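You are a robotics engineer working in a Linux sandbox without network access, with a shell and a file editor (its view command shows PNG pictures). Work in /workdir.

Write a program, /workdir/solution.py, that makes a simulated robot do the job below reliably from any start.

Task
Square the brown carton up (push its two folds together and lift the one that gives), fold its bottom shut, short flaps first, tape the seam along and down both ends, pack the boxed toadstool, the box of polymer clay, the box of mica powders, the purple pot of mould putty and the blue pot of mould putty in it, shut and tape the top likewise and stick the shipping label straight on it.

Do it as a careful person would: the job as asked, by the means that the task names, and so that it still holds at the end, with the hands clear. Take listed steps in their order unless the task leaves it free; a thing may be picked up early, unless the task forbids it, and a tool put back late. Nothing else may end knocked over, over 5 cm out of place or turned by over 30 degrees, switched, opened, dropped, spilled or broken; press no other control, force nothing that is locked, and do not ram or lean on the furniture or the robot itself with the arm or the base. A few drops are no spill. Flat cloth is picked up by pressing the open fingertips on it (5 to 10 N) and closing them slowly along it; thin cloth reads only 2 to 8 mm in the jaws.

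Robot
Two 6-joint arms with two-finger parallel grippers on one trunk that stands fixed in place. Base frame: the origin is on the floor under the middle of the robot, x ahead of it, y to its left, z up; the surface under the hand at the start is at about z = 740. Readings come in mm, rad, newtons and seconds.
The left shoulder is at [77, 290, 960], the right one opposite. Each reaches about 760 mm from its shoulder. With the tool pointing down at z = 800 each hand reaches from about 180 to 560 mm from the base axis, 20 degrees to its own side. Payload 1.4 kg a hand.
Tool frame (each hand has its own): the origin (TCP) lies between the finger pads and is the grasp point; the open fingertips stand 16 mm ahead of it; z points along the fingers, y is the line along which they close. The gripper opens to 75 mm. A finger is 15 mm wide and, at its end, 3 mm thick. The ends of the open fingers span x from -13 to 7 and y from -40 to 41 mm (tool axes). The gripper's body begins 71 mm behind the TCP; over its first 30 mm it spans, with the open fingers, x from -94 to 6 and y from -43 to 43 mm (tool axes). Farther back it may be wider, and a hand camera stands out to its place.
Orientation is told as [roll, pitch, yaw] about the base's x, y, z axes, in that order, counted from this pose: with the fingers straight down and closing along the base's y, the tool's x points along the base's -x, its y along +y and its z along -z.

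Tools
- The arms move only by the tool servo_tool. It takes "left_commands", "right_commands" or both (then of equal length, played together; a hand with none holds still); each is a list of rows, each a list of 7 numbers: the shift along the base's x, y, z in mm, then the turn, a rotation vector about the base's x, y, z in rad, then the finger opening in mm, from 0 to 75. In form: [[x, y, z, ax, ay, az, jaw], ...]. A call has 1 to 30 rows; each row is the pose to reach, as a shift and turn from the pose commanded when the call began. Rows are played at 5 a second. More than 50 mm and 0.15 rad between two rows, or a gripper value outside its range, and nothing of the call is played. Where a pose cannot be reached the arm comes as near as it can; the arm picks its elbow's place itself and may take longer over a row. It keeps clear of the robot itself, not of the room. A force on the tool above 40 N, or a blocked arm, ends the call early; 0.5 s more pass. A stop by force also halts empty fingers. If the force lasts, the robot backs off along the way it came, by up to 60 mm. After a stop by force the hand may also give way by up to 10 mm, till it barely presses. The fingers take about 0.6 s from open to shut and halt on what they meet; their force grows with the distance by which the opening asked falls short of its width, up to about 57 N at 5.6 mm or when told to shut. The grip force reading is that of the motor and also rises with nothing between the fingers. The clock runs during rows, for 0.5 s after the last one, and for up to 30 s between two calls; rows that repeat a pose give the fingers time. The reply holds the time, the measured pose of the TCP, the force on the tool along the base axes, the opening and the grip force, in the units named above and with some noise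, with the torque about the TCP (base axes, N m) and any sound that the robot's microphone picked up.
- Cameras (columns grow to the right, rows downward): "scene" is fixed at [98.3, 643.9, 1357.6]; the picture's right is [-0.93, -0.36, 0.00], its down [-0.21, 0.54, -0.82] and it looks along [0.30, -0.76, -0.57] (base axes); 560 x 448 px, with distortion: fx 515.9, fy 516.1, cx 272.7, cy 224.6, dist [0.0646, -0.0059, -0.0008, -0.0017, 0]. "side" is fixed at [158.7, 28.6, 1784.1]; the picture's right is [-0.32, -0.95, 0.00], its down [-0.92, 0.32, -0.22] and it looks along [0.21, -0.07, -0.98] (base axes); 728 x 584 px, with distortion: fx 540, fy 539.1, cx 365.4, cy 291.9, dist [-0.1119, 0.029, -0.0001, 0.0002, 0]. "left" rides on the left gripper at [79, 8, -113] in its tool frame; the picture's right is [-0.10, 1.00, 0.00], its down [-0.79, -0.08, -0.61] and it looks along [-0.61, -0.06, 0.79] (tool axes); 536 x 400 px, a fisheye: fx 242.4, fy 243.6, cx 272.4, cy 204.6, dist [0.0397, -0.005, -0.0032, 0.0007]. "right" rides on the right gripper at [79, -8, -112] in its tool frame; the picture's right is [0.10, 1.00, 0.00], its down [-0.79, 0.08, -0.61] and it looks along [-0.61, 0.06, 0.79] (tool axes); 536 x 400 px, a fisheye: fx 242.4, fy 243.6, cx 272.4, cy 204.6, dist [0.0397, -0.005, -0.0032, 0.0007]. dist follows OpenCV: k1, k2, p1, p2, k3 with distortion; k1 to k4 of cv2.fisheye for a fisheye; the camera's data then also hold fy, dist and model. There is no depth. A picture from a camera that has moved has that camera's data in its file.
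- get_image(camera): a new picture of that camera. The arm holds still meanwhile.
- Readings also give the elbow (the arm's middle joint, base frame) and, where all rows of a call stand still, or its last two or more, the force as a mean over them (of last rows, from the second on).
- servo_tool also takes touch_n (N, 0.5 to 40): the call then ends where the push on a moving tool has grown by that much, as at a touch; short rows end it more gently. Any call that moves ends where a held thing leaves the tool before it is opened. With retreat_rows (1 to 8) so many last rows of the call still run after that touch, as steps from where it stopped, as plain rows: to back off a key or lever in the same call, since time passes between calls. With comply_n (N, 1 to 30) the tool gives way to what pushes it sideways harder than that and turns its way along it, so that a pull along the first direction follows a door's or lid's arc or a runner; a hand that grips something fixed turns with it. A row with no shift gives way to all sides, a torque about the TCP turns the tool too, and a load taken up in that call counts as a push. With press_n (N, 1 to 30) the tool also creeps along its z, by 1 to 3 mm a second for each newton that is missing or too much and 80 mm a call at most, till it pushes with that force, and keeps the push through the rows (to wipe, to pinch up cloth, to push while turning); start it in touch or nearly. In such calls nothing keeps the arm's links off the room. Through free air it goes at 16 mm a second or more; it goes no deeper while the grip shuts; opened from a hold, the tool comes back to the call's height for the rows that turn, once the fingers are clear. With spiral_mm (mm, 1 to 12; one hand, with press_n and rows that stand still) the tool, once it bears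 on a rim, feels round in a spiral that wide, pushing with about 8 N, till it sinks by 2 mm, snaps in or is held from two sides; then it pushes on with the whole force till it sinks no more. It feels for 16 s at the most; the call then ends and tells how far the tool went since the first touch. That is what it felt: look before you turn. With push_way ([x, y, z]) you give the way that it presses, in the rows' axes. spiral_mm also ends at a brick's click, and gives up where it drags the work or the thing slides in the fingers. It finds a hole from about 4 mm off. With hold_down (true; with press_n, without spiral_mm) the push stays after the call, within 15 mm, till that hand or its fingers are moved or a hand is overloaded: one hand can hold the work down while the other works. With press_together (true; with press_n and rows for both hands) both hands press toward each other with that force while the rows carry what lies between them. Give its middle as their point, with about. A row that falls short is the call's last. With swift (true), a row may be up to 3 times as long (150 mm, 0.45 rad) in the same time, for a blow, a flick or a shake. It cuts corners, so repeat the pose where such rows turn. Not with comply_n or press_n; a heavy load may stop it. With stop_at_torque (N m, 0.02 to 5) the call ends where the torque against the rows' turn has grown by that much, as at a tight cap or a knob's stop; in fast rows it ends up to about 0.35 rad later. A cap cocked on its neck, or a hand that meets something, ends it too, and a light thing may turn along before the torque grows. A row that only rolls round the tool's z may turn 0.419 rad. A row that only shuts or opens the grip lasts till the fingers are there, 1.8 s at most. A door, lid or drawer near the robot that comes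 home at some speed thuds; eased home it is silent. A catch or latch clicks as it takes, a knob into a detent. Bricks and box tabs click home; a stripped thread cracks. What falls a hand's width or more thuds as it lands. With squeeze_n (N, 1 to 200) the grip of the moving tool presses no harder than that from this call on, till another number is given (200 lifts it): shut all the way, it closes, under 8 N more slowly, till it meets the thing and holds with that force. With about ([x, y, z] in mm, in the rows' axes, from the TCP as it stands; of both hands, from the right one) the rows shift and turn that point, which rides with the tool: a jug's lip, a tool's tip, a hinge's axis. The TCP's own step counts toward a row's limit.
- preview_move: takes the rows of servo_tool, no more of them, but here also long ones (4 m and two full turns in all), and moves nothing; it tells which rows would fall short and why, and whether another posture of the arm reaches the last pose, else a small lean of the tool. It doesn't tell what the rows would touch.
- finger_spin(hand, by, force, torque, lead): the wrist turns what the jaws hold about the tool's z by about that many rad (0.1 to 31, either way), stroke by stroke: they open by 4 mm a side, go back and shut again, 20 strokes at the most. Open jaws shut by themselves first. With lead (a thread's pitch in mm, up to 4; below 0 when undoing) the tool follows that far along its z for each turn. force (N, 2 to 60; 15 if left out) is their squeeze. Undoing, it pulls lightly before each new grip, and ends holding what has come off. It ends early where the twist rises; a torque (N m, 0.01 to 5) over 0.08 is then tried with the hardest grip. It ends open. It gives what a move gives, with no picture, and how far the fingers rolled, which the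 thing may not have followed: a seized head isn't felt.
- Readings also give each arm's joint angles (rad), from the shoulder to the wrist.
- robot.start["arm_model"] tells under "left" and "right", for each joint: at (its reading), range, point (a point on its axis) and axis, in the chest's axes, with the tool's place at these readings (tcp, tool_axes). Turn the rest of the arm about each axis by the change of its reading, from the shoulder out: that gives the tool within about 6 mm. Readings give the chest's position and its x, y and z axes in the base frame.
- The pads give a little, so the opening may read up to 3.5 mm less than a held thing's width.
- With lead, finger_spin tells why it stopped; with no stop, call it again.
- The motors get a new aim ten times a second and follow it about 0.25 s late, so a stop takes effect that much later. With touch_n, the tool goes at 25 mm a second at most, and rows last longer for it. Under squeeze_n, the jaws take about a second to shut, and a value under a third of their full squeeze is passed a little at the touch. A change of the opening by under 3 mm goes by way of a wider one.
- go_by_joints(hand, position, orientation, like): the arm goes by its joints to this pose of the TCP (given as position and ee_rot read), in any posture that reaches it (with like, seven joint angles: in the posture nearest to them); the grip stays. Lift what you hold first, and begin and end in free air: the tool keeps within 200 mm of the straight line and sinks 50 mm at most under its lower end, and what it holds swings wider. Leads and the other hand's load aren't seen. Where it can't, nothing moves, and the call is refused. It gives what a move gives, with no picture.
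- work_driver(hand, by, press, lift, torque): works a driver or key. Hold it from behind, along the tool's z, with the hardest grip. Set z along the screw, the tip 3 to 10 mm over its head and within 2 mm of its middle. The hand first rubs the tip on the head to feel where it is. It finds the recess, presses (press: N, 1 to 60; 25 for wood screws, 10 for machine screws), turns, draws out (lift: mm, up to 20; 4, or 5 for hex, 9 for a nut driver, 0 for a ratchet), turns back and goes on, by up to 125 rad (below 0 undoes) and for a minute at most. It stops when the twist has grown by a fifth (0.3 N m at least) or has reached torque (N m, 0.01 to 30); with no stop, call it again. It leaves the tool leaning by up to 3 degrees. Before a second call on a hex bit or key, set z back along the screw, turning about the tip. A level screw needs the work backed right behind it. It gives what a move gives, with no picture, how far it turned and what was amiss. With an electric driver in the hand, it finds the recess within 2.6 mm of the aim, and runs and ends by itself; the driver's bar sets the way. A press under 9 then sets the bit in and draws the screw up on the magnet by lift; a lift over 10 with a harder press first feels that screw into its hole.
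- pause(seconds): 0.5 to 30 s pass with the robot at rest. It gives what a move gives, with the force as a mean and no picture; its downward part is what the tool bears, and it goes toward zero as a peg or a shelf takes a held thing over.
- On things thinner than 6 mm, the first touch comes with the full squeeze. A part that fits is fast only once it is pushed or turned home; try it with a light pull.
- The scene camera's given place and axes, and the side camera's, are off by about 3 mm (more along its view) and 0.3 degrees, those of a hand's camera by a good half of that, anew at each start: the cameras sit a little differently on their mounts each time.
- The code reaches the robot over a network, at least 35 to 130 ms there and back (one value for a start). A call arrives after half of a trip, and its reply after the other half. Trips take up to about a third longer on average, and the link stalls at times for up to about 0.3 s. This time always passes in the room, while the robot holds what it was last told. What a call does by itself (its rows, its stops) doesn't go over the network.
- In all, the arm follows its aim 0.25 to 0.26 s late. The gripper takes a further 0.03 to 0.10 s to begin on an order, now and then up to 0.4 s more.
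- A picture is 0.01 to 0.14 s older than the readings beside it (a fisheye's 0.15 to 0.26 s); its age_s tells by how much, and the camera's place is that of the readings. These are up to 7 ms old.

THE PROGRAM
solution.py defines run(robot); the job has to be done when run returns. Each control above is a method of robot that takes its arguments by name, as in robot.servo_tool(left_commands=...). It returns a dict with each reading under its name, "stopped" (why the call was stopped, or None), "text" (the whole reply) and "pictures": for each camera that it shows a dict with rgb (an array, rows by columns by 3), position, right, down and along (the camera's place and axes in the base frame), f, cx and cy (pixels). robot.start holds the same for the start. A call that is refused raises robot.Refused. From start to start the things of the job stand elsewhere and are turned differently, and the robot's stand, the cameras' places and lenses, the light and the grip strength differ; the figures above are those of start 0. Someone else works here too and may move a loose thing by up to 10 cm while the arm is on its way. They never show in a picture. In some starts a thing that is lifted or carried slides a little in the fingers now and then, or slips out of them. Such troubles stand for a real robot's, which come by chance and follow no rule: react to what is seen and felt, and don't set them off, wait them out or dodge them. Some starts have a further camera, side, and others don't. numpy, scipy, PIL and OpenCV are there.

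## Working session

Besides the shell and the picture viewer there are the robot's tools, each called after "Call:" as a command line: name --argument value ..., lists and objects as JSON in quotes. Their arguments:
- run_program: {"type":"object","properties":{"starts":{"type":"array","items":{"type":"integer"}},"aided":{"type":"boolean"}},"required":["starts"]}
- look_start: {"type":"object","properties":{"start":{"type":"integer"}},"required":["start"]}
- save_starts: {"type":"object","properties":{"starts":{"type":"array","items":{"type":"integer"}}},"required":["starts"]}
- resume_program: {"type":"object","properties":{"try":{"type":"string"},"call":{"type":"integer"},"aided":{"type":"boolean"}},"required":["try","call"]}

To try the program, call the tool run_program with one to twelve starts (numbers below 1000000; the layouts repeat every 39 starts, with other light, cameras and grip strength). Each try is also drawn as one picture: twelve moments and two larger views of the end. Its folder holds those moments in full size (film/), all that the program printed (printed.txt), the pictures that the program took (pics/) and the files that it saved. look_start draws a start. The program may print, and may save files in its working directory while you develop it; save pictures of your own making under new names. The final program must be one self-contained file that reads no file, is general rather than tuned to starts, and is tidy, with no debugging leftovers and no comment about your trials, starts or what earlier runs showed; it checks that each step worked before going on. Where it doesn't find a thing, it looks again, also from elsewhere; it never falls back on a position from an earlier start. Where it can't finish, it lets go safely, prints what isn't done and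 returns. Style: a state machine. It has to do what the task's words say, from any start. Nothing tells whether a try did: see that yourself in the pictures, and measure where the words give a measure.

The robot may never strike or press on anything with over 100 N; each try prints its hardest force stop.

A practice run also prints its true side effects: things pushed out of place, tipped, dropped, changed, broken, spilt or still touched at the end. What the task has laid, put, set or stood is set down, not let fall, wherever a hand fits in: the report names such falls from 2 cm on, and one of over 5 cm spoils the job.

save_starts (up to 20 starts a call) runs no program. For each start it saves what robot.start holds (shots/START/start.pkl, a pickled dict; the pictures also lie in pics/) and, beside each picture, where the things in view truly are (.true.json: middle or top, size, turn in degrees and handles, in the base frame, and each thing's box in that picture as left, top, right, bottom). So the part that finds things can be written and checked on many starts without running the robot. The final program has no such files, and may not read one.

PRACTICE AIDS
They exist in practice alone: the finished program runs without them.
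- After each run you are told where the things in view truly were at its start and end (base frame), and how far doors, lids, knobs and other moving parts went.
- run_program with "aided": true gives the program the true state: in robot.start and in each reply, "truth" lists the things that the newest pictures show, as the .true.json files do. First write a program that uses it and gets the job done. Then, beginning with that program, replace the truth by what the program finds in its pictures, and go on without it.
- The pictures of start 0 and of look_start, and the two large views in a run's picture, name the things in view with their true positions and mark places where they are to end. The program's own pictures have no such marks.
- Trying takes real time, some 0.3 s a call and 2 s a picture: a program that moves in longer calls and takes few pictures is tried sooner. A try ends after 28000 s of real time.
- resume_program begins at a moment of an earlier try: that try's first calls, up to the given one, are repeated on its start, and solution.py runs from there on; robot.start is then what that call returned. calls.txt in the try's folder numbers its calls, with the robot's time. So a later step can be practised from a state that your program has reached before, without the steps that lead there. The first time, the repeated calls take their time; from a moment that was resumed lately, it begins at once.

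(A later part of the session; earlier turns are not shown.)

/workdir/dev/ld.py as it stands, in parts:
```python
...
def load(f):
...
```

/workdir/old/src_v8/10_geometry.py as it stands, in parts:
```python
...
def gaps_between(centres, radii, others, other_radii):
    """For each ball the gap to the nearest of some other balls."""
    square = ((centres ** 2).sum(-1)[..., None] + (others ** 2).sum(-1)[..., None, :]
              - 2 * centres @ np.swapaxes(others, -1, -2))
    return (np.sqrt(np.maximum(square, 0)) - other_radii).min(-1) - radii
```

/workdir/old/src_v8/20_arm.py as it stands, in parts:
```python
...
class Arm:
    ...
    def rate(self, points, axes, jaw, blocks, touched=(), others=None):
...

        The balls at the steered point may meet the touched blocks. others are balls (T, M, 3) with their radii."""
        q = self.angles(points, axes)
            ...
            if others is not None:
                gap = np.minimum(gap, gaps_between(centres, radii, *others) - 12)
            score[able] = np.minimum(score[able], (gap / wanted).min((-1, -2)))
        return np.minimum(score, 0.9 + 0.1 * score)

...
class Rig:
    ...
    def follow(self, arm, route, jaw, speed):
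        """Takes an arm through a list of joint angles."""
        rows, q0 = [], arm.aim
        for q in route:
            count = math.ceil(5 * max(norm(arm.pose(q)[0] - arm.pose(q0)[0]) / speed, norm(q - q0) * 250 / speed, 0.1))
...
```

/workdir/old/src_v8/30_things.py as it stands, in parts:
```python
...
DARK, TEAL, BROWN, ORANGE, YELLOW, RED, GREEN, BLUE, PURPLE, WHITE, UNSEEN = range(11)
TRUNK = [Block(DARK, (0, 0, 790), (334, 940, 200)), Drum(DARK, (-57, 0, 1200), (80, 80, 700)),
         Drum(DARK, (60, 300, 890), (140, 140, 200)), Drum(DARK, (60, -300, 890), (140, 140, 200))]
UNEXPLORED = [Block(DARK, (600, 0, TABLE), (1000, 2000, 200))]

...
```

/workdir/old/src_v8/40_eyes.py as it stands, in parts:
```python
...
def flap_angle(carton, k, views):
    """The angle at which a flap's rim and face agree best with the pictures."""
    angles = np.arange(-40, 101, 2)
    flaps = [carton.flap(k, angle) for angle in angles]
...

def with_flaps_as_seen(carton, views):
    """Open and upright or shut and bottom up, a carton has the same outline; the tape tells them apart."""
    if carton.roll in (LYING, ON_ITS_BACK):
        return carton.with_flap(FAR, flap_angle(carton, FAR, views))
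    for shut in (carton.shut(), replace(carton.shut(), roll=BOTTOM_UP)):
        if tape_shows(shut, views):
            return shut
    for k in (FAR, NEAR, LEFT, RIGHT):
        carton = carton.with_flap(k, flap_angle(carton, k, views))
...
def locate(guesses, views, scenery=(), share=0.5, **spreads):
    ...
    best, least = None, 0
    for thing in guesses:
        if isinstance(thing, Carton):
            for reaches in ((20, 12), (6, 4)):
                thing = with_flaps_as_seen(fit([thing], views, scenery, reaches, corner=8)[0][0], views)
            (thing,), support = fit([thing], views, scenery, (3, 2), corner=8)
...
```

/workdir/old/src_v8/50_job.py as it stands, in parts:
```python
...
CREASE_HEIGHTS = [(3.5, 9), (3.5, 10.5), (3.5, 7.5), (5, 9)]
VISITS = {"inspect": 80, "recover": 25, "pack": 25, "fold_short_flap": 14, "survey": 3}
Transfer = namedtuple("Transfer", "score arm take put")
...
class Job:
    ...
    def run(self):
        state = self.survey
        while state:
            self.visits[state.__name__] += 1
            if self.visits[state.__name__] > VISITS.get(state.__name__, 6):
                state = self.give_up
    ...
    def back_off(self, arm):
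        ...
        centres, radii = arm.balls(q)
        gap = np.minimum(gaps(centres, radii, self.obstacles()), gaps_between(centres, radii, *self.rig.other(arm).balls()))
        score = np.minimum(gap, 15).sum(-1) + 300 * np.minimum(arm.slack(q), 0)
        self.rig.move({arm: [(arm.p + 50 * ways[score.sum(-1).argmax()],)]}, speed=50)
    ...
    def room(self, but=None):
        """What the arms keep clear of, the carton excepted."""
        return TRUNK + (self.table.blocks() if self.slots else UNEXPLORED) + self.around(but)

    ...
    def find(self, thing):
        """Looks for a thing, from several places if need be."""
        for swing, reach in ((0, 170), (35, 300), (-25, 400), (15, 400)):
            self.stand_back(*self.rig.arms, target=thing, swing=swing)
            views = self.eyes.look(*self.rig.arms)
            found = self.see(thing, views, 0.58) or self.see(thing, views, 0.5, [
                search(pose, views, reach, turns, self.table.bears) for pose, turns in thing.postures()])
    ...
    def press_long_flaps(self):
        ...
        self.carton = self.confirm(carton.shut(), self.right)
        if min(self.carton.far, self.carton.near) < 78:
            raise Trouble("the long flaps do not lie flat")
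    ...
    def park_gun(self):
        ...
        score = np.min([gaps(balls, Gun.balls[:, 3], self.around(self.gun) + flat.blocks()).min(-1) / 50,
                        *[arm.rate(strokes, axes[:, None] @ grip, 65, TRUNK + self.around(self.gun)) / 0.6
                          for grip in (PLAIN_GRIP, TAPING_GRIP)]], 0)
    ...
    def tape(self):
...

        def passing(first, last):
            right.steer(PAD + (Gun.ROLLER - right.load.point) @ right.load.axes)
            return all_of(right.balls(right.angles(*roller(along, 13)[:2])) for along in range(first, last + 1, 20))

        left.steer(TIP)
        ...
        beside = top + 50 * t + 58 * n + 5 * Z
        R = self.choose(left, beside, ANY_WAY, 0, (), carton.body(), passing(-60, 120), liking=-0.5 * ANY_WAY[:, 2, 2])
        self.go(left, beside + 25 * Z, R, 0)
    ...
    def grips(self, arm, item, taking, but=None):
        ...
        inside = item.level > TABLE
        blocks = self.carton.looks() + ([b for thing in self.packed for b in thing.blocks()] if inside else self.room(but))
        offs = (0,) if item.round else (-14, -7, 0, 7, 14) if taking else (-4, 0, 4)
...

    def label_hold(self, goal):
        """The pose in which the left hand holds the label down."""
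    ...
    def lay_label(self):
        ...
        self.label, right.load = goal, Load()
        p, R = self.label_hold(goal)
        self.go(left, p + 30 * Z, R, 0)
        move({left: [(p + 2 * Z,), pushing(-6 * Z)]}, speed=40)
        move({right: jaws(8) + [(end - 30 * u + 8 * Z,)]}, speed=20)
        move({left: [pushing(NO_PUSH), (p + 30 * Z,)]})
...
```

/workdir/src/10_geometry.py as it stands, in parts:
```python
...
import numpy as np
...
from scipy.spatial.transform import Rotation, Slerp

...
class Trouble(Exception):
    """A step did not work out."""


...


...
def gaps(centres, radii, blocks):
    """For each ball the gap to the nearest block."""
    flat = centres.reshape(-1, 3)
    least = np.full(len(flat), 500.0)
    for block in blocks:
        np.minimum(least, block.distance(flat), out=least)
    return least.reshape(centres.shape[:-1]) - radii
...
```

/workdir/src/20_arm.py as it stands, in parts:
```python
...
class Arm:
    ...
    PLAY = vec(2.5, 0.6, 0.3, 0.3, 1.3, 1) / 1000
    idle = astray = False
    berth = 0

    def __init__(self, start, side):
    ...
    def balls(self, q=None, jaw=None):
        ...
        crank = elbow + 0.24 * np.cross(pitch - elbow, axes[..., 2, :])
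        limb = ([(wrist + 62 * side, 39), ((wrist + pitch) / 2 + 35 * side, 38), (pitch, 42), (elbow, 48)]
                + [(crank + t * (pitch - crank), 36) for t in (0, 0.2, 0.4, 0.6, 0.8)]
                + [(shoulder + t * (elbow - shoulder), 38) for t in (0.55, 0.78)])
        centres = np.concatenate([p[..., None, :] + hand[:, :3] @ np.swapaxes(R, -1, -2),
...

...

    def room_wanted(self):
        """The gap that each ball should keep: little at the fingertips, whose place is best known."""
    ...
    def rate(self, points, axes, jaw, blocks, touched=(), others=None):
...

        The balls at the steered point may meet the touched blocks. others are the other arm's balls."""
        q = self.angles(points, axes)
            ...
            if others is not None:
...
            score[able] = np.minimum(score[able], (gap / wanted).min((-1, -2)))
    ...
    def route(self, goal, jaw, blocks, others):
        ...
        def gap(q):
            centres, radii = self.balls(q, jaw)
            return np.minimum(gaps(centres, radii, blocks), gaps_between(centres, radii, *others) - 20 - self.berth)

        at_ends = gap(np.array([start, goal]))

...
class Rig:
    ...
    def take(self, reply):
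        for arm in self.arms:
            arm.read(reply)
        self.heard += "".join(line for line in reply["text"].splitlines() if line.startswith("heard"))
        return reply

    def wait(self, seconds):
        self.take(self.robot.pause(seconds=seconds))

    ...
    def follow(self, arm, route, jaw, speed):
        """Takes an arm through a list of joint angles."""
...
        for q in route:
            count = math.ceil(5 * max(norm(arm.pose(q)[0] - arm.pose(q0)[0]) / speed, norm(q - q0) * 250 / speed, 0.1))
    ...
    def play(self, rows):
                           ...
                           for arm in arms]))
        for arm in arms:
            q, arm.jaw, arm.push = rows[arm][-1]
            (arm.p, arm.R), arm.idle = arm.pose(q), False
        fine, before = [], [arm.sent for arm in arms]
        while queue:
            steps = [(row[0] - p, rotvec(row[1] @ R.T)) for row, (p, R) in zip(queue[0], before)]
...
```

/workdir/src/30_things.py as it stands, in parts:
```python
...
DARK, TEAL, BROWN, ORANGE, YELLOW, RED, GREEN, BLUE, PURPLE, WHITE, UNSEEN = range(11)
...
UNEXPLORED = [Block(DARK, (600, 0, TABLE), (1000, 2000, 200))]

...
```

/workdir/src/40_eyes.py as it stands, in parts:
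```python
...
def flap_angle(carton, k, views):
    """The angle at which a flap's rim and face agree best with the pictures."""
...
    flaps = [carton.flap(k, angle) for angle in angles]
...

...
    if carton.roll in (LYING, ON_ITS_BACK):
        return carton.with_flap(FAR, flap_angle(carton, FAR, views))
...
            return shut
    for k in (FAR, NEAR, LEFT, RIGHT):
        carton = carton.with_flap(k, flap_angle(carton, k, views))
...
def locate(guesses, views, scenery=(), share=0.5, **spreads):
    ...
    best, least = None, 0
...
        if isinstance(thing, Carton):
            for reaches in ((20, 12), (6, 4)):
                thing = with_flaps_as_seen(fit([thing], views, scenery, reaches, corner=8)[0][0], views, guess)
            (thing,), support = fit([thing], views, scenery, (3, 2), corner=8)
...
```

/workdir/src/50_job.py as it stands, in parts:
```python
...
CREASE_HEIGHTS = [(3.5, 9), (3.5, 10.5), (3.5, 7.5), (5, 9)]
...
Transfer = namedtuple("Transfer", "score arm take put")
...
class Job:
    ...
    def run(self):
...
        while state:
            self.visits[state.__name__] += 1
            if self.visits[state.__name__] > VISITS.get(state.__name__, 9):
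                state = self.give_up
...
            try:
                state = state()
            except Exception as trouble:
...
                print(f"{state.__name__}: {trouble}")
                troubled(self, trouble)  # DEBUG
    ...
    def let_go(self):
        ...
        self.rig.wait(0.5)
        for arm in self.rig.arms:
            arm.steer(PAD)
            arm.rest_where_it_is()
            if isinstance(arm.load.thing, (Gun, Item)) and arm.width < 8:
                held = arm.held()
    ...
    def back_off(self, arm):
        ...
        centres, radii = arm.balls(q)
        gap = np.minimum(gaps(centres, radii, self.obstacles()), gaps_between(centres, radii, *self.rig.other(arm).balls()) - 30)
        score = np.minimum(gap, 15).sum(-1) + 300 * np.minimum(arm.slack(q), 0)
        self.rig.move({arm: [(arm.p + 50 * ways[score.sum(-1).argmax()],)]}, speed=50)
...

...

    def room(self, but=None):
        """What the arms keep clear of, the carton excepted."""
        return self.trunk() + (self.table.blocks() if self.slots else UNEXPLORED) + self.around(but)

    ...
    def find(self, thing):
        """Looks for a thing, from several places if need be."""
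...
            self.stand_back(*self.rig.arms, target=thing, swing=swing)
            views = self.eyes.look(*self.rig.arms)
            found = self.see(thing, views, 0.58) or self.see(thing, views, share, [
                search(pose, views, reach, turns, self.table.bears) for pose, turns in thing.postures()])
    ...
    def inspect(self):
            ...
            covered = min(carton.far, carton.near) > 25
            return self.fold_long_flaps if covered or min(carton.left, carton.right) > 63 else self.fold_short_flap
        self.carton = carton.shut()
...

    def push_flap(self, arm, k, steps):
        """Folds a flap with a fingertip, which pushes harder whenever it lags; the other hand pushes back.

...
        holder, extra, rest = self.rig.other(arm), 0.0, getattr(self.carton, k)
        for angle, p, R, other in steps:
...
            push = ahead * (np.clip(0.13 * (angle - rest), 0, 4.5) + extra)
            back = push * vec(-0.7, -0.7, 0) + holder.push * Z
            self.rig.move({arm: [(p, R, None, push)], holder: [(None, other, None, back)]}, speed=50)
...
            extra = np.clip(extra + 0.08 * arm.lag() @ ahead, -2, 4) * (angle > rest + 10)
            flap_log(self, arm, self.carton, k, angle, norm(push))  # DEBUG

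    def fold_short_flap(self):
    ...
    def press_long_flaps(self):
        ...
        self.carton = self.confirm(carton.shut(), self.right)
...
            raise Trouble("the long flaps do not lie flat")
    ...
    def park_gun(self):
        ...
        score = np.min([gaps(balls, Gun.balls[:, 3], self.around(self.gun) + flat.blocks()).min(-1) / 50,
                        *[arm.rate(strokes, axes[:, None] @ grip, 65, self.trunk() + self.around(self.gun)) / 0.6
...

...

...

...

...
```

```bash
cd /workdir && cat dev/sub.py && cat > /tmp/e.py <<'E'
import sys; sys.path.insert(0,'dev')
from sub import *
sub('10','''    square = ((centres ** 2).sum(-1)[..., None] + (others ** 2).sum(-1)[..., None, :]
              - 2 * centres @ np.swapaxes(others, -1, -2))
    return (np.sqrt(np.maximum(square, 0)) - other_radii).min(-1) - radii
''','''    flat = centres.reshape(-1, 3)
    least = [(cdist(part, others) - other_radii).min(-1) for part in np.array_split(flat, len(flat) // 1000 + 1)]
    return np.concatenate(least).reshape(centres.shape[:-1]) - radii
''')
sub('10','from scipy.spatial.transform','from scipy.spatial.distance import cdist\nfrom scipy.spatial.transform')
sub('20','''    idle = astray = False
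''','''    idle = astray = False
    berth = 0
''')
sub('20','''others are balls (T, M, 3) with their radii."""''','''others are the other arm's balls."""''')
sub('20','''                gap = np.minimum(gap, gaps_between(centres, radii, *others) - 12)''','''                gap = np.minimum(gap, gaps_between(centres, radii, *others) - np.maximum(wanted, 12) - self.berth * far)''')
sub('20','''gaps_between(centres, radii, *others) - 12)

        at_ends''','''gaps_between(centres, radii, *others) - 20 - self.berth)

        at_ends''')
sub('20','''        rows, q0 = [], arm.aim
''','''        rows, q0, speed = [], arm.aim, speed / (1 + arm.load.mass)
''')
sub('20','''                for arm in arms:
                    arm.sent, arm.astray = arm.read_pose, True
                    arm.rest_where_it_is()
                self.resync()
                raise Trouble(reply["stopped"] or "a pose is out of reach")''','''                for arm in self.arms:
                    arm.sent, arm.astray = arm.read_pose, True
                    arm.rest_where_it_is()
                self.resync()
                if "would meet" in reply["text"]:
                    raise Crowded("an arm comes too near the robot itself")
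                raise Trouble(reply["stopped"] or "a pose is out of reach")''')
sub('10','''    """A step did not work out."""
''','''    """A step did not work out."""


class Crowded(Trouble):
    """The robot halted an arm to keep clear of itself."""
''')
sub('30','''TRUNK = [Block(DARK, (0, 0, 790), (334, 940, 200)), Drum(DARK, (-57, 0, 1200), (80, 80, 700)),
         Drum(DARK, (60, 300, 890), (140, 140, 200)), Drum(DARK, (60, -300, 890), (140, 140, 200))]
''','''TRUNK = [(Block, (0, 0, 790), vec(334, 940, 200)), (Drum, (-57, 0, 1200), vec(80, 80, 700)),
         (Drum, (60, 300, 890), vec(140, 140, 200)), (Drum, (60, -300, 890), vec(140, 140, 200))]
''')
sub('50','''        return TRUNK + (self.table''','''        return self.trunk() + (self.table''')
sub('50','''    def room(self, but=None):''','''    def trunk(self, margin=0):
        return [shape(DARK, centre, size + 2 * (margin + self.left.berth)) for shape, centre, size in TRUNK]

    def room(self, but=None):''')
sub('50','65, TRUNK + self.around','65, self.trunk() + self.around')
sub('50','''if inside else self.room(but))''','''if inside else self.room(but) + self.trunk(15)[:1])''')
sub('50','''        state = self.survey
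        while state:
''','''        state, berths = self.survey, Counter()
        while state:
''')
sub('50','''            try:
                state = state()
            except Exception as trouble:
''','''            self.left.berth = self.right.berth = berths[state]
            try:
                state = state()
            except Exception as trouble:
                berths[state] += 12 * isinstance(trouble, Crowded)
''')
sub('50','''VISITS = {"inspect": 80, "recover": 25, "pack": 25, "fold_short_flap": 14, "survey": 3}''','''VISITS = {"inspect": 120, "recover": 30, "pack": 25, "fold_short_flap": 16, "press_long_flaps": 14, "survey": 3}''')
sub('50','VISITS.get(state.__name__, 6)','VISITS.get(state.__name__, 9)')
sub('50','''        for arm in self.rig.arms:
            self.back_off(arm)
''','''        for arm in self.rig.arms:
            with suppress(Trouble):
                self.back_off(arm)
''')
sub('50','''gaps_between(centres, radii, *self.rig.other(arm).balls()))
        score''','''gaps_between(centres, radii, *self.rig.other(arm).balls()) - 30)
        score''')
# seeing
sub('50','''        for swing, reach in ((0, 170), (35, 300), (-25, 400), (15, 400)):''','''        for swing, reach, share in ((0, 170, 0.45), (35, 300, 0.42), (-25, 400, 0.38), (15, 400, 0.35)):''')
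sub('50','self.see(thing, views, 0.5, [','self.see(thing, views, share, [')
sub('40','''def with_flaps_as_seen(carton, views):
    """Open and upright or shut and bottom up, a carton has the same outline; the tape tells them apart."""
    if carton.roll in (LYING, ON_ITS_BACK):
        return carton.with_flap(FAR, flap_angle(carton, FAR, views))
    for shut in (carton.shut(), replace(carton.shut(), roll=BOTTOM_UP)):
        if tape_shows(shut, views):
            return shut
''','''def with_flaps_as_seen(carton, views, guess):
    """Freshly turned over or still bottom up, a carton has the same outline; the tape tells them apart."""
    if carton.roll in (LYING, ON_ITS_BACK):
        return carton.with_flap(FAR, flap_angle(carton, FAR, views))
    for angle, shut in ((90, carton.shut()), (0, replace(carton.shut(), roll=BOTTOM_UP))):
        if all(getattr(guess, k) == angle for k in SIDES) and (angle or guess.roll == UPRIGHT) and tape_shows(shut, views):
            return shut
''')
sub('40','''    for thing in guesses:
        if isinstance(thing, Carton):''','''    for guess in guesses:
        thing = guess
        if isinstance(thing, Carton):''')
sub('40','corner=8)[0][0], views)','corner=8)[0][0], views, guess)')
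sub('40','angles = np.arange(-40, 101, 2)','angles = np.arange(-70, 101, 2)')
sub('50','''        if min(self.carton.far, self.carton.near) < 78:''','''        if min(self.carton.far, self.carton.near) < 62 or left.lag()[2] < -12:''')
# short flaps
method('50','push_flap','''    def push_flap(self, arm, k, steps):
        """Folds a flap with a fingertip, which pushes harder whenever it lags; the other hand pushes back.

        A step is the flap's angle, the fingertip's place and the axes of both hands. A level push shears the carton till
        a short flap jams, so the push is kept steep, and a jam is eased by a pull outward."""
        holder, extra, rest = self.rig.other(arm), 0.0, getattr(self.carton, k)
        for angle, p, R, other in steps:
            ahead = -self.carton.on_flap(k, np.interp(angle, (0, 30, 60, 100, 136), (-10, 20, 68, 92, 126)), 0)[1]
            push = ahead * (np.clip(0.13 * (angle - rest), 0, 4.5) + extra)
            back = push * vec(-0.7, -0.7, 0) + holder.push * Z
            self.rig.move({arm: [(p, R, None, push)], holder: [(None, other, None, back)]}, speed=50)
            if k in (LEFT, RIGHT) and 55 < angle < 110 and arm.lag() @ ahead > 12:
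                out = self.carton.side(k)[1]
                self.rig.move({arm: [pushing(2.5 * out - 5 * Z), (), pushing(push)],
                               holder: [pushing(holder.push * Z - out), (), pushing(back)]})
                HEARD.append("JAM")  # DEBUG
            extra = np.clip(extra + 0.08 * arm.lag() @ ahead, -2, 4) * (angle > rest + 10)
            flap_log(self, arm, self.carton, k, angle, norm(push))  # DEBUG
''')
# crowding
sub('50','''        def passing(first, last):
            right.steer(PAD + (Gun.ROLLER - right.load.point) @ right.load.axes)
            return all_of(right.balls(right.angles(*roller(along, 13)[:2])) for along in range(first, last + 1, 20))
''','''        def passing(first, last, margin=0):
            right.steer(PAD + (Gun.ROLLER - right.load.point) @ right.load.axes)
            return right.swept([roller(along, 13)[:2] for along in range(first, last + 1, 20)], margin)
''')
sub('50','passing(-60, 120), liking','passing(-60, 120, 22), liking')
sub('20','''    def room_wanted(self):''','''    def swept(self, poses, margin=0):
        """The balls of several poses together, enlarged by a margin."""
        centres, radii = all_of(self.balls(self.angles(p, R)) for p, R in poses)
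        return centres, radii + margin

    def room_wanted(self):''')
sub('50','''    def label_hold(self, goal):''','''    def label_hold(self, goal, others=None):''')
sub('50','''ANY_WAY, 0, (), self.carton.body(),
                              liking=-ANY_WAY[:, :, 2] @ (0.6''','''ANY_WAY, 0, (), self.carton.body(), others,
                              liking=-ANY_WAY[:, :, 2] @ (0.6''')
sub('50','''        p, R = self.label_hold(goal)
''','''        off = end - 30 * u + 8 * Z
        p, R = self.label_hold(goal, right.swept([(end, right.R), (off, right.R)], 12))
''')
sub('50','jaws(8) + [(end - 30 * u + 8 * Z,)]','jaws(8) + [(off,)]')
E
python3 /tmp/e.py && grep -n "TRUNK" dev/*.py | cut -c1-80 | head -5; cat all.sh; (time V="tight|label |The job|Not done|: " ./all.sh) 2>&1 | cut -c1-260 | tail -30
```

```text
def sub(f,a,b,n=1):
    import glob
    f=glob.glob('/workdir/src/%s*.py'%f)[0] if f.isdigit() else '/workdir/'+f
    s=open(f).read(); assert s.count(a)>=1,('missing',a); assert n==0 or s.count(a)==n,('count',s.count(a),a); open(f,'w').write(s.replace(a,b))
def method(f,name,text):
    import glob,re
    f=glob.glob('/workdir/src/%s*.py'%f)[0]; s=open(f).read()
    m=list(re.finditer(r'^( *)def %s\(.*?(?=^\1(?:def |@|# ---|class )|^\S|\Z)'%name,s,re.S|re.M)); assert len(m)==1,(name,len(m)); m=m[0]
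    old=m.group(0); open(f,'w').write(s[:m.start()]+(text.strip('\n')+old[len(old.rstrip('\n')):] if text else '')+s[m.end():])
dev/collect.py:10:    room=TRUNK+[Block(0,(600,0,760),(1000,2000,160))]
dev/g1.py:17:        g=gaps(c2,r2,TRUNK[:3]); print('   trunk',g.min(),name(j.ri
dev/g2.py:11:    s=l.rate((top+bs[0]*t+bs[1]*n+5*Z)[None],ANY_WAY[ANY_WAY[:,2,2]
dev/g2.py:12:    return gaps(B[:,:-2],rad[:-2],TRUNK[:3]).min(), np.degrees(r.sl
dev/g4.py:3:    def looks(s): return [TRUNK[0],Drum(DARK,(0,0,1200),(60,60,620))
#!/bin/bash
# dry run on all synthetic layouts
cd /workdir; ./mk.sh >/dev/null; python3 dev/syn.py >/dev/null 2>&1; python3 dev/dry.py syn/0?.pkl > /tmp/d0.txt 2>&1 & python3 dev/dry.py syn/1?.pkl > /tmp/d1.txt 2>&1; wait
cat /tmp/d0.txt /tmp/d1.txt | grep -v -E "^CK|gun in hand${V:+|$V}" | tr -s ' ' | tr '\n' ';' | sed 's/== syn\//\n/g; s/.pkl//g; s/tight //g'

00; park 1.39 (395,-500,0) (391,-547,15); in hand [0. 0. 0.] [0. 0. 0.];box of polymer clay left 0.59 [ 445.1 -184.7 782. ] [ 0.6 -0.1 -0.8] [ 0.5 -0.3 -0.8]; in hand [0. 0. 0.] [0. 0. 0.];boxed toadstool left 0.40 [ 389.3 -218.3 790. ] [ 0.5 -0.4 -0.8] [ 0.3 
01; park 1.21 (504,-365,6) (458,-416,35); in hand [0. 0. 0.] [0. 0. 0.];box of polymer clay left 0.57 [551.3 -88.9 782. ] [ 0.7 -0.2 -0.7] [ 0.7 -0.3 -0.7]; in hand [0. 0. 0.] [0. 0. 0.];boxed toadstool left 0.42 [ 504.6 -134.3 790. ] [ 0.6 -0.3 -0.8] [ 0.4 -0
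02; park 1.04 (503,-479,-5) (499,-490,30); in hand [0. 0. 0.] [0. 0. 0.];box of polymer clay left 0.61 [ 550.8 -110.7 782. ] [ 0.7 0.3 -0.7] [ 0.7 -0.3 -0.7]; in hand [0. 0. 0.] [0. 0. 0.];boxed toadstool left 0.37 [ 502.9 -155. 790. ] [ 0.6 -0.5 -0.6] [ 0.4 -
03; park 1.50 (403,-400,5) (392,-490,20); in hand [0. 0. 0.] [0. 0. 0.];box of polymer clay right 0.63 [ 499. -126.1 782. ] [-0. 0.7 -0.7] [ 0.6 -0.4 -0.7]; in hand [0. 0. 0.] [0. 0. 0.];boxed toadstool left 0.42 [ 447.9 -166.5 790. ] [ 0.6 -0.1 -0.8] [ 0.3 -0
04; park 1.36 (408,-421,13) (393,-444,25); in hand [0. 0. 0.] [0. 0. 0.];box of polymer clay right 0.63 [ 499. -126. 782.] [ 0.2 0.7 -0.7] [ 0.6 -0.4 -0.7]; in hand [0. 0. 0.] [0. 0. 0.];boxed toadstool left 0.42 [ 447.9 -166.5 790. ] [ 0.6 0.1 -0.8] [ 0.3 -0.
05; park 1.21 (463,-349,10) (460,-457,30); in hand [0. 0. 0.] [0. 0. 0.];box of polymer clay left 0.61 [ 499. -126.1 782. ] [ 0.5 -0.5 -0.7] [ 0.6 -0.4 -0.7]; in hand [0. 0. 0.] [0. 0. 0.];boxed toadstool left 0.42 [ 447.9 -166.5 790. ] [ 0.2 -0.6 -0.8] [ 0.3 
06; park 1.20 (492,-537,15) (475,-609,20); in hand [0. 0. 0.] [0. 0. 0.];box of polymer clay right 0.61 [ 443.7 -227.2 782. ] [ 0.3 0.6 -0.7] [ 0.6 -0.5 -0.7]; in hand [0. 0. 0.] [0. 0. 0.];boxed toadstool right 0.34 [ 386.6 -258.6 790. ] [-0.2 0.3 -1. ] [-0. 
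07; park 1.11 (347,-424,5) (339,-450,20); in hand [0. 0. 0.] [0. 0. 0.];box of polymer clay right 0.65 [ 476.9 -171.1 782. ] [ 0.3 0.7 -0.7] [ 0.6 -0.4 -0.7]; in hand [0. 0. 0.] [0. 0. 0.];boxed toadstool left 0.40 [ 422.9 -207.7 790. ] [-0.1 -0.6 -0.8] [ 0.3 
08; park 1.06 (517,-380,10) (461,-448,30); in hand [0. 0. 0.] [0. 0. 0.];box of polymer clay left 0.59 [ 499. -126. 782.] [ 0.3 -0.5 -0.8] [ 0.5 -0.3 -0.8]; in hand [0. 0. 0.] [0. 0. 0.];boxed toadstool left 0.42 [ 447.9 -166.5 790. ] [ 0.3 0.6 -0.8] [ 0.3 -0.
09; park 1.02 (398,-365,25) (394,-454,20); in hand [0. 0. 0.] [0. 0. 0.];box of polymer clay left 0.61 [ 499. -126. 782.] [ 0. -0.7 -0.7] [ 0.6 -0.4 -0.7]; in hand [0. 0. 0.] [0. 0. 0.];boxed toadstool left 0.40 [ 447.9 -166.5 790. ] [ 0.1 0.6 -0.8] [ 0.3 -0.6
10; park 1.03 (451,-466,5) (419,-496,20); in hand [0. 0. 0.] [0. 0. 0.];box of polymer clay left 0.59 [ 499. -126. 782.] [ 0.5 0.3 -0.8] [ 0.5 -0.3 -0.8]; in hand [0. 0. 0.] [0. 0. 0.];boxed toadstool left 0.41 [ 447.9 -166.5 790. ] [-0.2 -0.6 -0.8] [ 0.3 -0.6
11; park 1.07 (475,-485,5) (455,-495,25); in hand [0. 0. 0.] [0. 0. 0.];box of polymer clay left 0.59 [551.1 -99.8 782. ] [ 0.7 0.2 -0.7] [ 0.7 -0.3 -0.7]; in hand [0. 0. 0.] [0. 0. 0.];boxed toadstool left 0.40 [ 503.8 -144.7 790. ] [ 0.6 0.1 -0.8] [ 0.4 -0.6
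12; park 1.53 (442,-417,-10) (423,-489,25); in hand [0. 0. 0.] [0. 0. 0.];box of polymer clay right 0.61 [ 499. -126. 782.] [-0.1 0.7 -0.7] [ 0.6 -0.4 -0.7]; in hand [0. 0. 0.] [0. 0. 0.];boxed toadstool left 0.42 [ 447.9 -166.5 790. ] [ 0.6 -0.2 -0.8] [ 0.3 -
13; park 1.01 (501,-324,0) (473,-410,35); in hand [0. 0. 0.] [0. 0. 0.];box of polymer clay left 0.61 [541.1 -89.7 782. ] [ 0.6 0.4 -0.7] [ 0.7 -0.3 -0.7]; in hand [0. 0. 0.] [0. 0. 0.];boxed toadstool left 0.42 [ 493.8 -134.6 790. ] [ 0.6 0.1 -0.8] [ 0.4 -0.6
14; park 1.13 (379,-384,0) (371,-390,25); in hand [0. 0. 0.] [0. 0. 0.];box of polymer clay left 0.60 [ 499. -126. 782.] [ 0. -0.7 -0.7] [ 0.6 -0.4 -0.7]; in hand [0. 0. 0.] [0. 0. 0.];boxed toadstool right 0.22 [ 447.9 -166.5 790. ] [-0.4 0.4 -0.8] [ 0.2 -0.5
15; park 1.08 (497,-494,10) (472,-591,20); in hand [0. 0. 0.] [0. 0. 0.];box of polymer clay right 0.62 [ 536.8 -251.4 782. ] [ 0. 0.7 -0.7] [ 0.6 -0.4 -0.7]; in hand [0. 0. 0.] [0. 0. 0.];boxed toadstool left 0.78 [515. -20. 782.] [-0.1 -0.4 -0.9] [ 0.4 0.1 -
16; park 1.29 (448,-435,15) (435,-486,25); in hand [0. 0. 0.] [0. 0. 0.];box of polymer clay left 0.61 [ 499.1 -126. 782. ] [ 0.7 -0. -0.7] [ 0.6 -0.4 -0.7]; in hand [0. 0. 0.] [0. 0. 0.];boxed toadstool left 0.42 [ 448. -166.5 790. ] [ 0.5 -0.4 -0.8] [ 0.3 -0
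17; park 1.21 (419,-481,5) (420,-588,15); in hand [0. 0. 0.] [0. 0. 0.];box of polymer clay right 0.63 [ 432.5 -249.3 782. ] [ 0.7 -0.1 -0.7] [ 0.6 -0.5 -0.7]; in hand [0. 0. 0.] [0. 0. 0.];boxed toadstool left 0.35 [ 374.3 -278.7 790. ] [ 0.8 -0. -0.6] [ 0.3 
18; park 1.10 (458,-462,0) (423,-489,25); in hand [0. 0. 0.] [0. 0. 0.];box of polymer clay left 0.57 [ 498.1 -158.5 782. ] [ 0.7 -0. -0.7] [ 0.6 -0.4 -0.7]; in hand [0. 0. 0.] [0. 0. 0.];boxed toadstool left 0.40 [ 445.5 -197.1 790. ] [ 0.6 -0.2 -0.8] [ 0.3 -
19; park 1.14 (505,-466,5) (452,-497,25); in hand [0. 0. 0.] [0. 0. 0.];box of polymer clay left 0.57 [ 540.6 -111.6 782. ] [ 0.7 -0. -0.7] [ 0.7 -0.3 -0.7]; in hand [0. 0. 0.] [0. 0. 0.];boxed toadstool left 0.42 [ 492.1 -155.2 790. ] [ 0.6 0. -0.8] [ 0.4 -0.
real	3m45.507s
user	7m16.507s
sys	0m5.000s
```

```bash
cd /workdir && sed -i 's/"^CK|gun in hand/"^CK|box|pot of|park|in hand|The job|^time/' all.sh && cat /tmp/d0.txt /tmp/d1.txt | grep -v -E "^CK|box|pot of|park|in hand|The job|^time" | tr -s ' ' | tr '\n' ';' | sed -E 's/== syn\//\n/g; s/.pkl//g; s/tight //g; s/fold_long_flaps/long/g; s/ 1[0-9]{3}| 2[0-9]{3}//g' | cut -c1-200
```

```text
00; long left 0.03; tape left -0.80; long left -0.31; tape left -0.80; label 0.74 35 21 -1;
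01; long left 0.06; tape left -0.74; long left -0.30; tape left -0.72; label 0.54 35 9 -1;
02; long left 0.13; tape left -0.74; long left -0.08; tape left -0.74; label 1.03 -40 21 1;
03; long left 0.00; tape left -0.83; long left -0.31; tape left -0.85; label 1.05 -30 21 1;
04; long left 0.00; tape left -0.82; long left -0.31; tape left -0.85; label 0.67 -25 29 1;
05; long left 0.00; tape left -0.83; long left -0.31; tape left -0.85; label 0.65 30 17 -1;
06; long left 0.22; tape left -1.10; long left -0.30; tape left -1.10; label 1.02 35 21 -1;
07; long left 0.19; tape left -0.87; long left -0.28; tape left -0.87; label 0.40 -25 29 1;
08; long left 0.00; tape left -0.83; long left -0.31; tape left -0.85; label 0.67 -25 21 1;
09; long left 0.00; tape left -0.83; long left -0.31; tape left -0.85; label 0.64 45 13 -1;
10; long left 0.00; tape left -0.82; long left -0.31; tape left -0.85; label 0.67 -25 29 1;
11; long left 0.10; tape left -0.74; long left -0.29; tape left -0.74; label 0.75 35 9 -1;
12; long left 0.00; tape left -0.82; long left -0.31; tape left -0.85; label 1.00 30 21 -1;
13; long left 0.09; tape left -0.74; long left -0.29; tape left -0.74; label -0.21 75 21 -1;
14; long left 0.00; tape left -0.83; long left -0.31; tape left -0.85; label 0.71 45 21 -1;
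15; tape left -0.95; tape left -0.95; label -1.07 -35 13 1;
16; long left 0.00; tape left -0.82; long left -0.31; tape left -0.85; label 0.72 45 21 -1;
17; long left 0.25; tape left -0.81; long left -0.29; tape left -0.81; label 0.86 -25 29 1;
18; long left 0.09; tape left -0.88; long left -0.29; tape left -0.83; label 0.65 -30 29 1;
19; long left 0.17; tape left -0.75; long left -0.28; tape left -0.75; label 0.65 -45 9 1;
```

```bash
cd /workdir && cat > /tmp/a.py <<'E'
import sys; sys.path.insert(0,'dev')
from g1 import *
j=ck('runs/085_start17/ck_306.pkl'); L,R=j.rig.arms
for pl in (0,9.5):
    ql=L.aim-L.offset*(pl>0)-L.torques(L.aim,-pl*Z)[1]/L.STIFFNESS; qr=R.aim-(pl>0)*(R.offset+R.torques(R.aim,-1.5*Z)[1]/R.STIFFNESS)
    (a,ra),(b,rb)=L.balls(ql),R.balls(qr); d=norm(a[:,None]-b)-ra[:,None]-rb
    n=len(R.hand_balls(0))
    for dd in (d,d+1000*((np.arange(len(b))>=n-5)&(np.arange(len(b))<n))):
        i,k=np.unravel_index(dd.argmin(),d.shape); print(pl,'%.0f'%dd.min(),name(L,i),name(R,k))
top,t,n=j.carton.frame(); F=np.array([t,n,Z]); print(F@L.R, F@(R.p-top))
E
python3 /tmp/a.py
```

```text
0 32 [-6.0, -30.0, -76.0, 12.0] [79.0, -27.0, 45.0, 58.0]
0 53 limb3 [-83.0, 23.0, -57.0, 12.0]
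9.5 43 limb5 [-79.0, -0.0, -38.0, 20.0]
9.5 46 limb3 [-83.0, 23.0, -57.0, 12.0]
[[ 0.8 -0.  -0.7]
 [-0.4  0.7 -0.5]
 [-0.5 -0.7 -0.6]] [102.9   0.7  10.8]
```

```bash
cd /workdir && cat > /tmp/e.py <<'E'
import sys; sys.path.insert(0,'dev')
from sub import *
sub('20','''(pitch, 42), (elbow, 48)]
                + [(crank + t * (pitch - crank), 36) for t in (0, 0.2, 0.4, 0.6, 0.8)]
                + [(shoulder + t * (elbow - shoulder), 38) for t in (0.55, 0.78)])''','''(pitch, 42), (elbow, 72)]
                + [(crank + t * (pitch - crank), 60 - 28 * t) for t in (0, 0.2, 0.4, 0.6, 0.8)]
                + [(shoulder + t * (elbow - shoulder), 56) for t in (0.55, 0.78)])''')
method('20','swept','''    def swept(self, poses):
        """The balls of several poses together."""
        return all_of(self.balls(self.angles(p, R)) for p, R in poses)
''')
sub('50','def passing(first, last, margin=0)','def passing(first, last)')
sub('50','right.swept([roller(along, 13)[:2] for along in range(first, last + 1, 20)], margin)','right.swept(roller(along, 13)[:2] for along in range(first, last + 1, 20))')
sub('50','passing(-60, 120, 22)','passing(-60, 120)')
sub('50','(off, right.R)], 12)','(off, right.R)])')
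E
python3 /tmp/e.py; cat > all.sh <<'E'
#!/bin/bash
# dry run on synthetic layouts (env A, B: globs)
cd /workdir; ./mk.sh >/dev/null; python3 dev/syn.py >/dev/null 2>&1; python3 dev/dry.py syn/${A:-0?}.pkl > /tmp/d0.txt 2>&1 & python3 dev/dry.py syn/${B:-1?}.pkl > /tmp/d1.txt 2>&1; wait
cat /tmp/d0.txt /tmp/d1.txt | grep -v -E "^CK|box|pot of|park|in hand|The job|^time" | tr -s ' ' | tr '\n' ';' | sed -E 's/== syn\//\n/g; s/.pkl//g; s/tight //g; s/fold_long_flaps/long/g; s/ 1[0-9]{3}| 2[0-9]{3}//g' | cut -c1-200
E
A="0[067]" B="1[357]" ./all.sh; sed -n '/^class Label/,/^class /p;/^class Printer/,/^class /p' src/30_things.py | grep -v '^\s*$'
```

```text
00; long left 0.03; long left -0.31; label 0.43 35 21 -1;
06; long left 0.22; long left -0.30; label 0.63 55 13 -1;
07; long left 0.19; long left -0.28; label 0.40 -25 29 1;
13; long left 0.09; long left -0.29; label -0.21 75 21 -1;
15; label 0.51 45 9 -1;
17; long left 0.25; long left -0.29; label 0.86 -25 29 1;
class Printer(Thing):
    """The label printer, from the middle of the label on it; the label's free end points against the heading."""
    PARTS = [(Block, DARK, (30.6, 0, 36), (108, 118, 72), LEVEL), (Block, WHITE, (0, 0, 75), (115.5, 76.8, 0.5), LEVEL)]
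    name = "label printer"
    def blocks(self):
        return self.solids([(Block, DARK, (26, 0, 37), (118, 120, 74), LEVEL)])
class Label(Thing):
class Label(Thing):
    PARTS = [(Block, WHITE, (0, 0, 0), (115.5, 76.8, 0.5), LEVEL)]
    name, mass, balance = "label", 0.0, 0 * Z
    balls = np.array([(x, y, -10, 25) for x in (0, 40) for y in (-20, 20)], float)
@dataclass(eq=False)
class Carton(Thing):
```

```bash
cd /workdir && cat > /tmp/e.py <<'E'
import sys; sys.path.insert(0,'dev')
from sub import *
sub('50','''        holder = self.left.balls(self.left.angles(*self.label_hold(goal)), 0)
''','''        holder = [part[:len(FINGER)] for part in self.left.balls(self.left.angles(*self.label_hold(goal)), 0)]
''')
E
python3 /tmp/e.py; ./all.sh | sed 's/long left [-0-9.]*;//g'
```

```text
00;   label 0.74 35 21 -1;
01;   label 0.80 10 21 -1; label_hold left -1.37;
02;   label 1.03 -40 21 1;
03;   label 1.04 -30 21 1;
04;   label 0.67 -25 29 1;
05;   label 0.71 10 21 -1; label_hold left -1.21;
06;   label 1.00 20 21 -1; label_hold left -0.64;
07;   label 0.47 10 29 -1; label_hold left -1.46;
08;   label 1.01 10 21 -1; label_hold left -1.21;
09;   label 0.64 45 13 -1;
10;   label 0.80 10 21 -1; label_hold left -1.20;
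11;   label 1.02 10 21 -1; label_hold left -1.48;
12;   label 0.85 10 25 -1; label_hold left -1.21;
13;   label -0.21 75 21 -1;
14;   label 0.71 45 21 -1;
15; label 0.68 0 21 -1; label_hold left -1.44;
16;   label 0.72 45 21 -1;
17;   label 0.66 0 21 -1; label_hold left -0.53;lay_label: the left arm finds no free way;TROUBLE [('lay_label',), ('go',)] ;Not done: sticking the label on, putting the
18;   label 0.91 5 21 -1; label_hold left -2.19;
19;   label 0.86 10 21 -1; label_hold left -1.45;
```

```bash
cd /workdir && cat > /tmp/e.py <<'E'
import sys; sys.path.insert(0,'dev')
from sub import *
method('50','label_hold','''    def label_hold(self, goal, others=None, lean=0.0):
        """The pose in which the left hand holds the label down."""
        self.left.steer(TIP)
        _, t, n = self.carton.frame()
        p = goal.at(28 * X) + 12 * n
        return p, self.choose(self.left, [p, p + 30 * Z], ANY_WAY, 0, (), self.carton.body(), others,
                              liking=-ANY_WAY[:, :, 2] @ (0.6 * n + 0.5 * Z + lean * t))
''')
method('50','rate_laying','''    def rate_laying(self, goal, points, axes):
        """Rates pinches on the label, given in its frame, for laying it down and sliding off it."""
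        strokes = goal.at(points[:, None] + [(30, 0, 100), (0, 0, 6), (-30, 0, 14)])
        axes = goal.axes @ turn(Y, LABEL_DIP) @ axes[:, None]
        holders = [self.left.balls(self.left.angles(*self.label_hold(goal, lean=lean)), 0) for lean in (-0.7, 0, 0.7)]
        sliding = [self.right.rate(strokes[:, 1:], axes, 8, self.room(), self.carton.body(), holder) for holder in holders]
        return np.minimum(self.right.rate(strokes[:, :1], axes, 0, self.room()), np.max(sliding, 0))
''')
E
python3 /tmp/e.py; A="0[0167]" B="1[3578]" ./all.sh | sed 's/long left [-0-9.]*;//g'; R=6 ./mk.sh
```

```text
00;   label 0.43 35 21 -1;
01;   label 0.54 35 9 -1;
06;   label 1.01 40 21 -1;
07;   label 0.40 -25 29 1;
13;   label -0.21 75 21 -1;
15; label 0.51 45 9 -1;
17;   label 0.86 -25 29 1;
18;   label 0.65 -30 29 1;
built
```

Call:
run_program --starts '[20,21,22,23,24,25,26,27,28,29,30,31]' --aided true

```text
start 20: the program ran to its end; ended at 2035 s after 1220 calls; force stops 0; side effects: none; picture: runs/087_start20/film.png
truly, at the start (base frame, mm): brown carton middle [407.0, -41.0, 742.0], turned -82.0 degrees; boxed toadstool middle [495.0, 150.0, 761.0], turned 30.0 degrees; brown carton inside top [363.0, -48.0, 818.0], turned -82.0 degrees; box of polymer clay middle [558.0, 265.0, 757.0], turned 147.0 degrees; box of mica powders middle [668.0, 270.0, 756.0], turned -3.0 degrees; pot of mould putty middle [404.0, 167.0, 761.0], turned 79.0 degrees; pot of mould putty middle [389.0, 280.0, 761.0], turned -74.0 degrees; shipping label middle [699.0, -309.0, 815.0], turned -69.0 degrees; brown carton back bottom flap middle [341.0, -203.0, 751.0], turned to 0.0 degrees (shut 90.0, open 0.0); brown carton front bottom flap middle [319.0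, -54.0, 742.0], turned to 0.0 degrees (shut 90.0, open 0.0); brown carton left bottom flap middle [318.0, -24.0, 748.0], turned to 0.0 degrees (shut 90.0, open 0.0); brown carton right bottom flap middle [349.0, -232.0, 744.0], turned to -0.0 degrees (shut 90.0, open 0.0); brown carton back wall middle [429.0, -190.0, 751.0], turned to 178.0 degrees (shut 90.0, open 0.0); brown carton left wall middle [402.0, -12.0, 748.0], turned to 2.0 degrees (shut 90.0, open 0.0); brown carton right wall middle [433.0, -220.0, 744.0], turned to 2.0 degrees (shut 90.0, open 0.0); brown carton back top flap middle [517.0, -177.0, 751.0], turned to 0.0 degrees (shut 90.0, open 0.0)
truly, at the end (base frame, mm): brown carton middle [539.0, -15.0, 792.0], turned -41.0 degrees; shipping label middle [514.0, -52.0, 845.0], turned 49.0 degrees; brown carton left top flap middle [439.0, -28.0, 839.0], turned to 89.8 degrees (shut 90.0, open 0.0); brown carton front top flap middle [514.0, -43.0, 843.0], turned to 90.1 degrees (shut 90.0, open 0.0); brown carton back top flap middle [467.0, -105.0, 843.0], turned to 90.0 degrees (shut 90.0, open 0.0); brown carton right top flap middle [542.0, -120.0, 839.0], turned to 89.8 degrees (shut 90.0, open 0.0); brown carton left wall middle [409.0, -4.0, 792.0], turned to 88.4 degrees (shut 90.0, open 0.0); brown carton back wall middle [442.0, -133.0, 792.0], turned to 91.6 degrees (shut 90.0, open 0.0); brown carton right wall middle [571.0, -144.0, 792.0], turned to 88.4 degrees (shut 90.0, open 0.0); red tape gun middle [453.0, -404.0, 769.0], turned 17.0 degrees; label feeder middle [724.0, -299.0, 777.0], turned -69.0 degrees; leaflet middle [827.0, 75.0, 873.0], turned -91.0 degrees
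truly, parts that move: brown carton back bottom flap turns from 90 (shut) to 0 (open) degrees: 0 at the start, -28.1 to 90.3 on the way, 90 at the end; brown carton front bottom flap turns from 90 (shut) to 0 (open) degrees: 0 at the start, -3.2 to 90.3 on the way, 90 at the end; brown carton left bottom flap turns from 90 (shut) to 0 (open) degrees: 0 at the start, -1.3 to 146.3 on the way, 89.7 at the end; brown carton right bottom flap turns from 90 (shut) to 0 (open) degrees: -0 at the start, -3.3 to 124.8 on the way, 89.7 at the end; brown carton back wall turns from 90 (shut) to 0 (open) degrees: 178 at the start, 45 to 178 on the way, 91.6 at the end; brown carton left wall turns from 90 (shut) to 0 (open) degrees: 2 at the start, 2 to 135 on the way, 88.4 at the end; brown carton right wall turns from 90 (shut) to 0 (open) degrees: 2 at the start, 2 to 135 on the way, 88.4 at the end; brown carton back top flap turns from 90 (shut) to 0 (open) degrees: 0 at the start, -8 to 90.3 on the way, 90 at the end

start 21: the program ran to its end; ended at 1576 s after 940 calls; force stops 0; side effects: none; picture: runs/087_start21/film.png
truly, at the start (base frame, mm): brown carton middle [495.0, -98.0, 742.0], turned -87.0 degrees; boxed toadstool middle [490.0, 119.0, 761.0], turned 10.0 degrees; brown carton inside top [451.0, -101.0, 818.0], turned -87.0 degrees; box of polymer clay middle [589.0, 94.0, 757.0], turned -13.0 degrees; box of mica powders middle [547.0, 212.0, 756.0], turned 72.0 degrees; pot of mould putty middle [343.0, 96.0, 761.0], turned 91.0 degrees; pot of mould putty middle [429.0, 214.0, 761.0], turned -3.0 degrees; shipping label middle [695.0, -329.0, 815.0], turned -84.0 degrees; red tape gun middle [421.0, -468.0, 769.0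], turned -7.0 degrees; brown carton right bottom flap middle [420.0, -283.0, 744.0], turned to -0.0 degrees (shut 90.0, open 0.0); brown carton back bottom flap middle [415.0, -253.0, 751.0], turned to 0.0 degrees (shut 90.0, open 0.0); short wall middle [545.0, -775.0, 785.0], turned -90.0 degrees; brown carton back wall middle [503.0, -248.0, 751.0], turned to 178.0 degrees (shut 90.0, open 0.0); short wall middle [587.0, -775.0, 785.0], turned -90.0 degrees; long wall middle [629.0, -775.0, 785.0], turned -90.0 degrees; wall rack middle [608.0, -775.0, 750.0], turned -90.0 degrees
truly, at the end (base frame, mm): brown carton middle [495.0, -67.0, 792.0], turned -48.0 degrees; shipping label middle [466.0, -101.0, 845.0], turned 42.0 degrees; brown carton right top flap middle [486.0, -172.0, 839.0], turned to 89.9 degrees (shut 90.0, open 0.0); brown carton back top flap middle [413.0, -148.0, 843.0], turned to 89.9 degrees (shut 90.0, open 0.0); brown carton right wall middle [512.0, -200.0, 792.0], turned to 88.3 degrees (shut 90.0, open 0.0); brown carton left top flap middle [395.0, -69.0, 839.0], turned to 89.9 degrees (shut 90.0, open 0.0); brown carton front top flap middle [467.0, -93.0, 843.0], turned to 90.2 degrees (shut 90.0, open 0.0); brown carton back wall middle [385.0, -174.0, 792.0], turned to 91.7 degrees (shut 90.0, open 0.0); brown carton left wall middle [368.0, -42.0, 792.0], turned to 88.3 degrees (shut 90.0, open 0.0); red tape gun middle [422.0, -470.0, 769.0], turned -7.0 degrees; label feeder middle [721.0, -327.0, 777.0], turned -84.0 degrees; leaflet middle [779.0, 27.0, 873.0], turned -91.0 degrees
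truly, parts that move: brown carton right bottom flap turns from 90 (shut) to 0 (open) degrees: -0 at the start, -0 to 135.1 on the way, 89.7 at the end; brown carton back bottom flap turns from 90 (shut) to 0 (open) degrees: 0 at the start, -18.9 to 90.3 on the way, 90 at the end; brown carton back wall turns from 90 (shut) to 0 (open) degrees: 178 at the start, 45 to 178 on the way, 91.7 at the end; brown carton left bottom flap turns from 90 (shut) to 0 (open) degrees: 0 at the start, 0 to 151.1 on the way, 89.7 at the end; brown carton left wall turns from 90 (shut) to 0 (open) degrees: 2 at the start, 2 to 135 on the way, 88.3 at the end; brown carton front bottom flap turns from 90 (shut) to 0 (open) degrees: 0 at the start, -4.2 to 90.3 on the way, 90 at the end; brown carton back top flap turns from 90 (shut) to 0 (open) degrees: 0 at the start, -8.1 to 90.3 on the way, 89.9 at the end; brown carton front top flap turns from 90 (shut) to 0 (open) degrees: 0 at the start, -19.9 to 90.3 on the way, 90.2 at the end

start 22: the program ran to its end; ended at 1650 s after 978 calls; force stops 0; side effects: none; picture: runs/087_start22/film.png
truly, at the start (base frame, mm): brown carton middle [407.0, -162.0, 742.0], turned -81.0 degrees; boxed toadstool middle [501.0, 130.0, 761.0], turned 27.0 degrees; brown carton inside top [363.0, -169.0, 818.0], turned -81.0 degrees; box of polymer clay middle [613.0, 88.0, 757.0], turned -99.0 degrees; box of mica powders middle [595.0, -82.0, 756.0], turned -64.0 degrees; pot of mould putty middle [388.0, 14.0, 761.0], turned -127.0 degrees; pot of mould putty middle [340.0, 136.0, 761.0], turned 124.0 degrees; shipping label middle [706.0, -424.0, 815.0], turned -87.0 degrees; brown carton back bottom flap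 middle [342.0, -323.0, 751.0], turned to 0.0 degrees (shut 90.0, open 0.0); brown carton back wall middle [430.0, -310.0, 751.0], turned to 178.0 degrees (shut 90.0, open 0.0); brown carton front bottom flap middle [319.0, -175.0, 742.0], turned to 0.0 degrees (shut 90.0, open 0.0); brown carton left bottom flap middle [319.0, -145.0, 748.0], turned to 0.0 degrees (shut 90.0, open 0.0); brown carton left wall middle [403.0, -132.0, 748.0], turned to 2.0 degrees (shut 90.0, open 0.0); brown carton back top flap middle [518.0, -297.0, 751.0], turned to 0.0 degrees (shut 90.0, open 0.0); brown carton front top flap middle [495.0, -148.0, 742.0], turned to 0.0 degrees (shut 90.0, open 0.0); brown carton left top flap middle [487.0, -119.0, 748.0], turned to 0.0 degrees (shut 90.0, open 0.0)
truly, at the end (base frame, mm): brown carton middle [513.0, -106.0, 792.0], turned -52.0 degrees; shipping label middle [482.0, -138.0, 845.0], turned 38.0 degrees; brown carton right top flap middle [495.0, -210.0, 839.0], turned to 89.9 degrees (shut 90.0, open 0.0); brown carton back top flap middle [424.0, -181.0, 843.0], turned to 89.9 degrees (shut 90.0, open 0.0); brown carton left top flap middle [412.0, -100.0, 839.0], turned to 89.9 degrees (shut 90.0, open 0.0); brown carton front top flap middle [483.0, -130.0, 843.0], turned to 90.2 degrees (shut 90.0, open 0.0); brown carton left wall middle [388.0, -71.0, 792.0], turned to 88.0 degrees (shut 90.0, open 0.0); brown carton right wall middle [519.0, -240.0, 792.0], turned to 88.0 degrees (shut 90.0, open 0.0); brown carton back wall middle [394.0, -204.0, 792.0], turned to 92.0 degrees (shut 90.0, open 0.0); leaflet middle [787.0, -93.0, 873.0], turned -91.0 degrees; red tape gun middle [448.0, -579.0, 769.0], turned 5.0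 degrees; label feeder middle [732.0, -422.0, 777.0], turned -87.0 degrees
truly, parts that move: brown carton back bottom flap turns from 90 (shut) to 0 (open) degrees: 0 at the start, -21.6 to 90.3 on the way, 90 at the end; brown carton back wall turns from 90 (shut) to 0 (open) degrees: 178 at the start, 45 to 178 on the way, 92 at the end; brown carton front bottom flap turns from 90 (shut) to 0 (open) degrees: 0 at the start, -4.8 to 90.3 on the way, 90 at the end; brown carton left bottom flap turns from 90 (shut) to 0 (open) degrees: 0 at the start, 0 to 156.4 on the way, 89.7 at the end; brown carton left wall turns from 90 (shut) to 0 (open) degrees: 2 at the start, 2 to 135 on the way, 88 at the end; brown carton back top flap turns from 90 (shut) to 0 (open) degrees: 0 at the start, -7.5 to 90.3 on the way, 89.9 at the end; brown carton front top flap turns from 90 (shut) to 0 (open) degrees: 0 at the start, -8.6 to 90.3 on the way, 90.2 at the end; brown carton left top flap turns from 90 (shut) to 0 (open) degrees: 0 at the start, -16 to 130 on the way, 89.9 at the end

start 23: the program ran to its end; ended at 1564 s after 963 calls; force stops 0; side effects: none; picture: runs/087_start23/film.png
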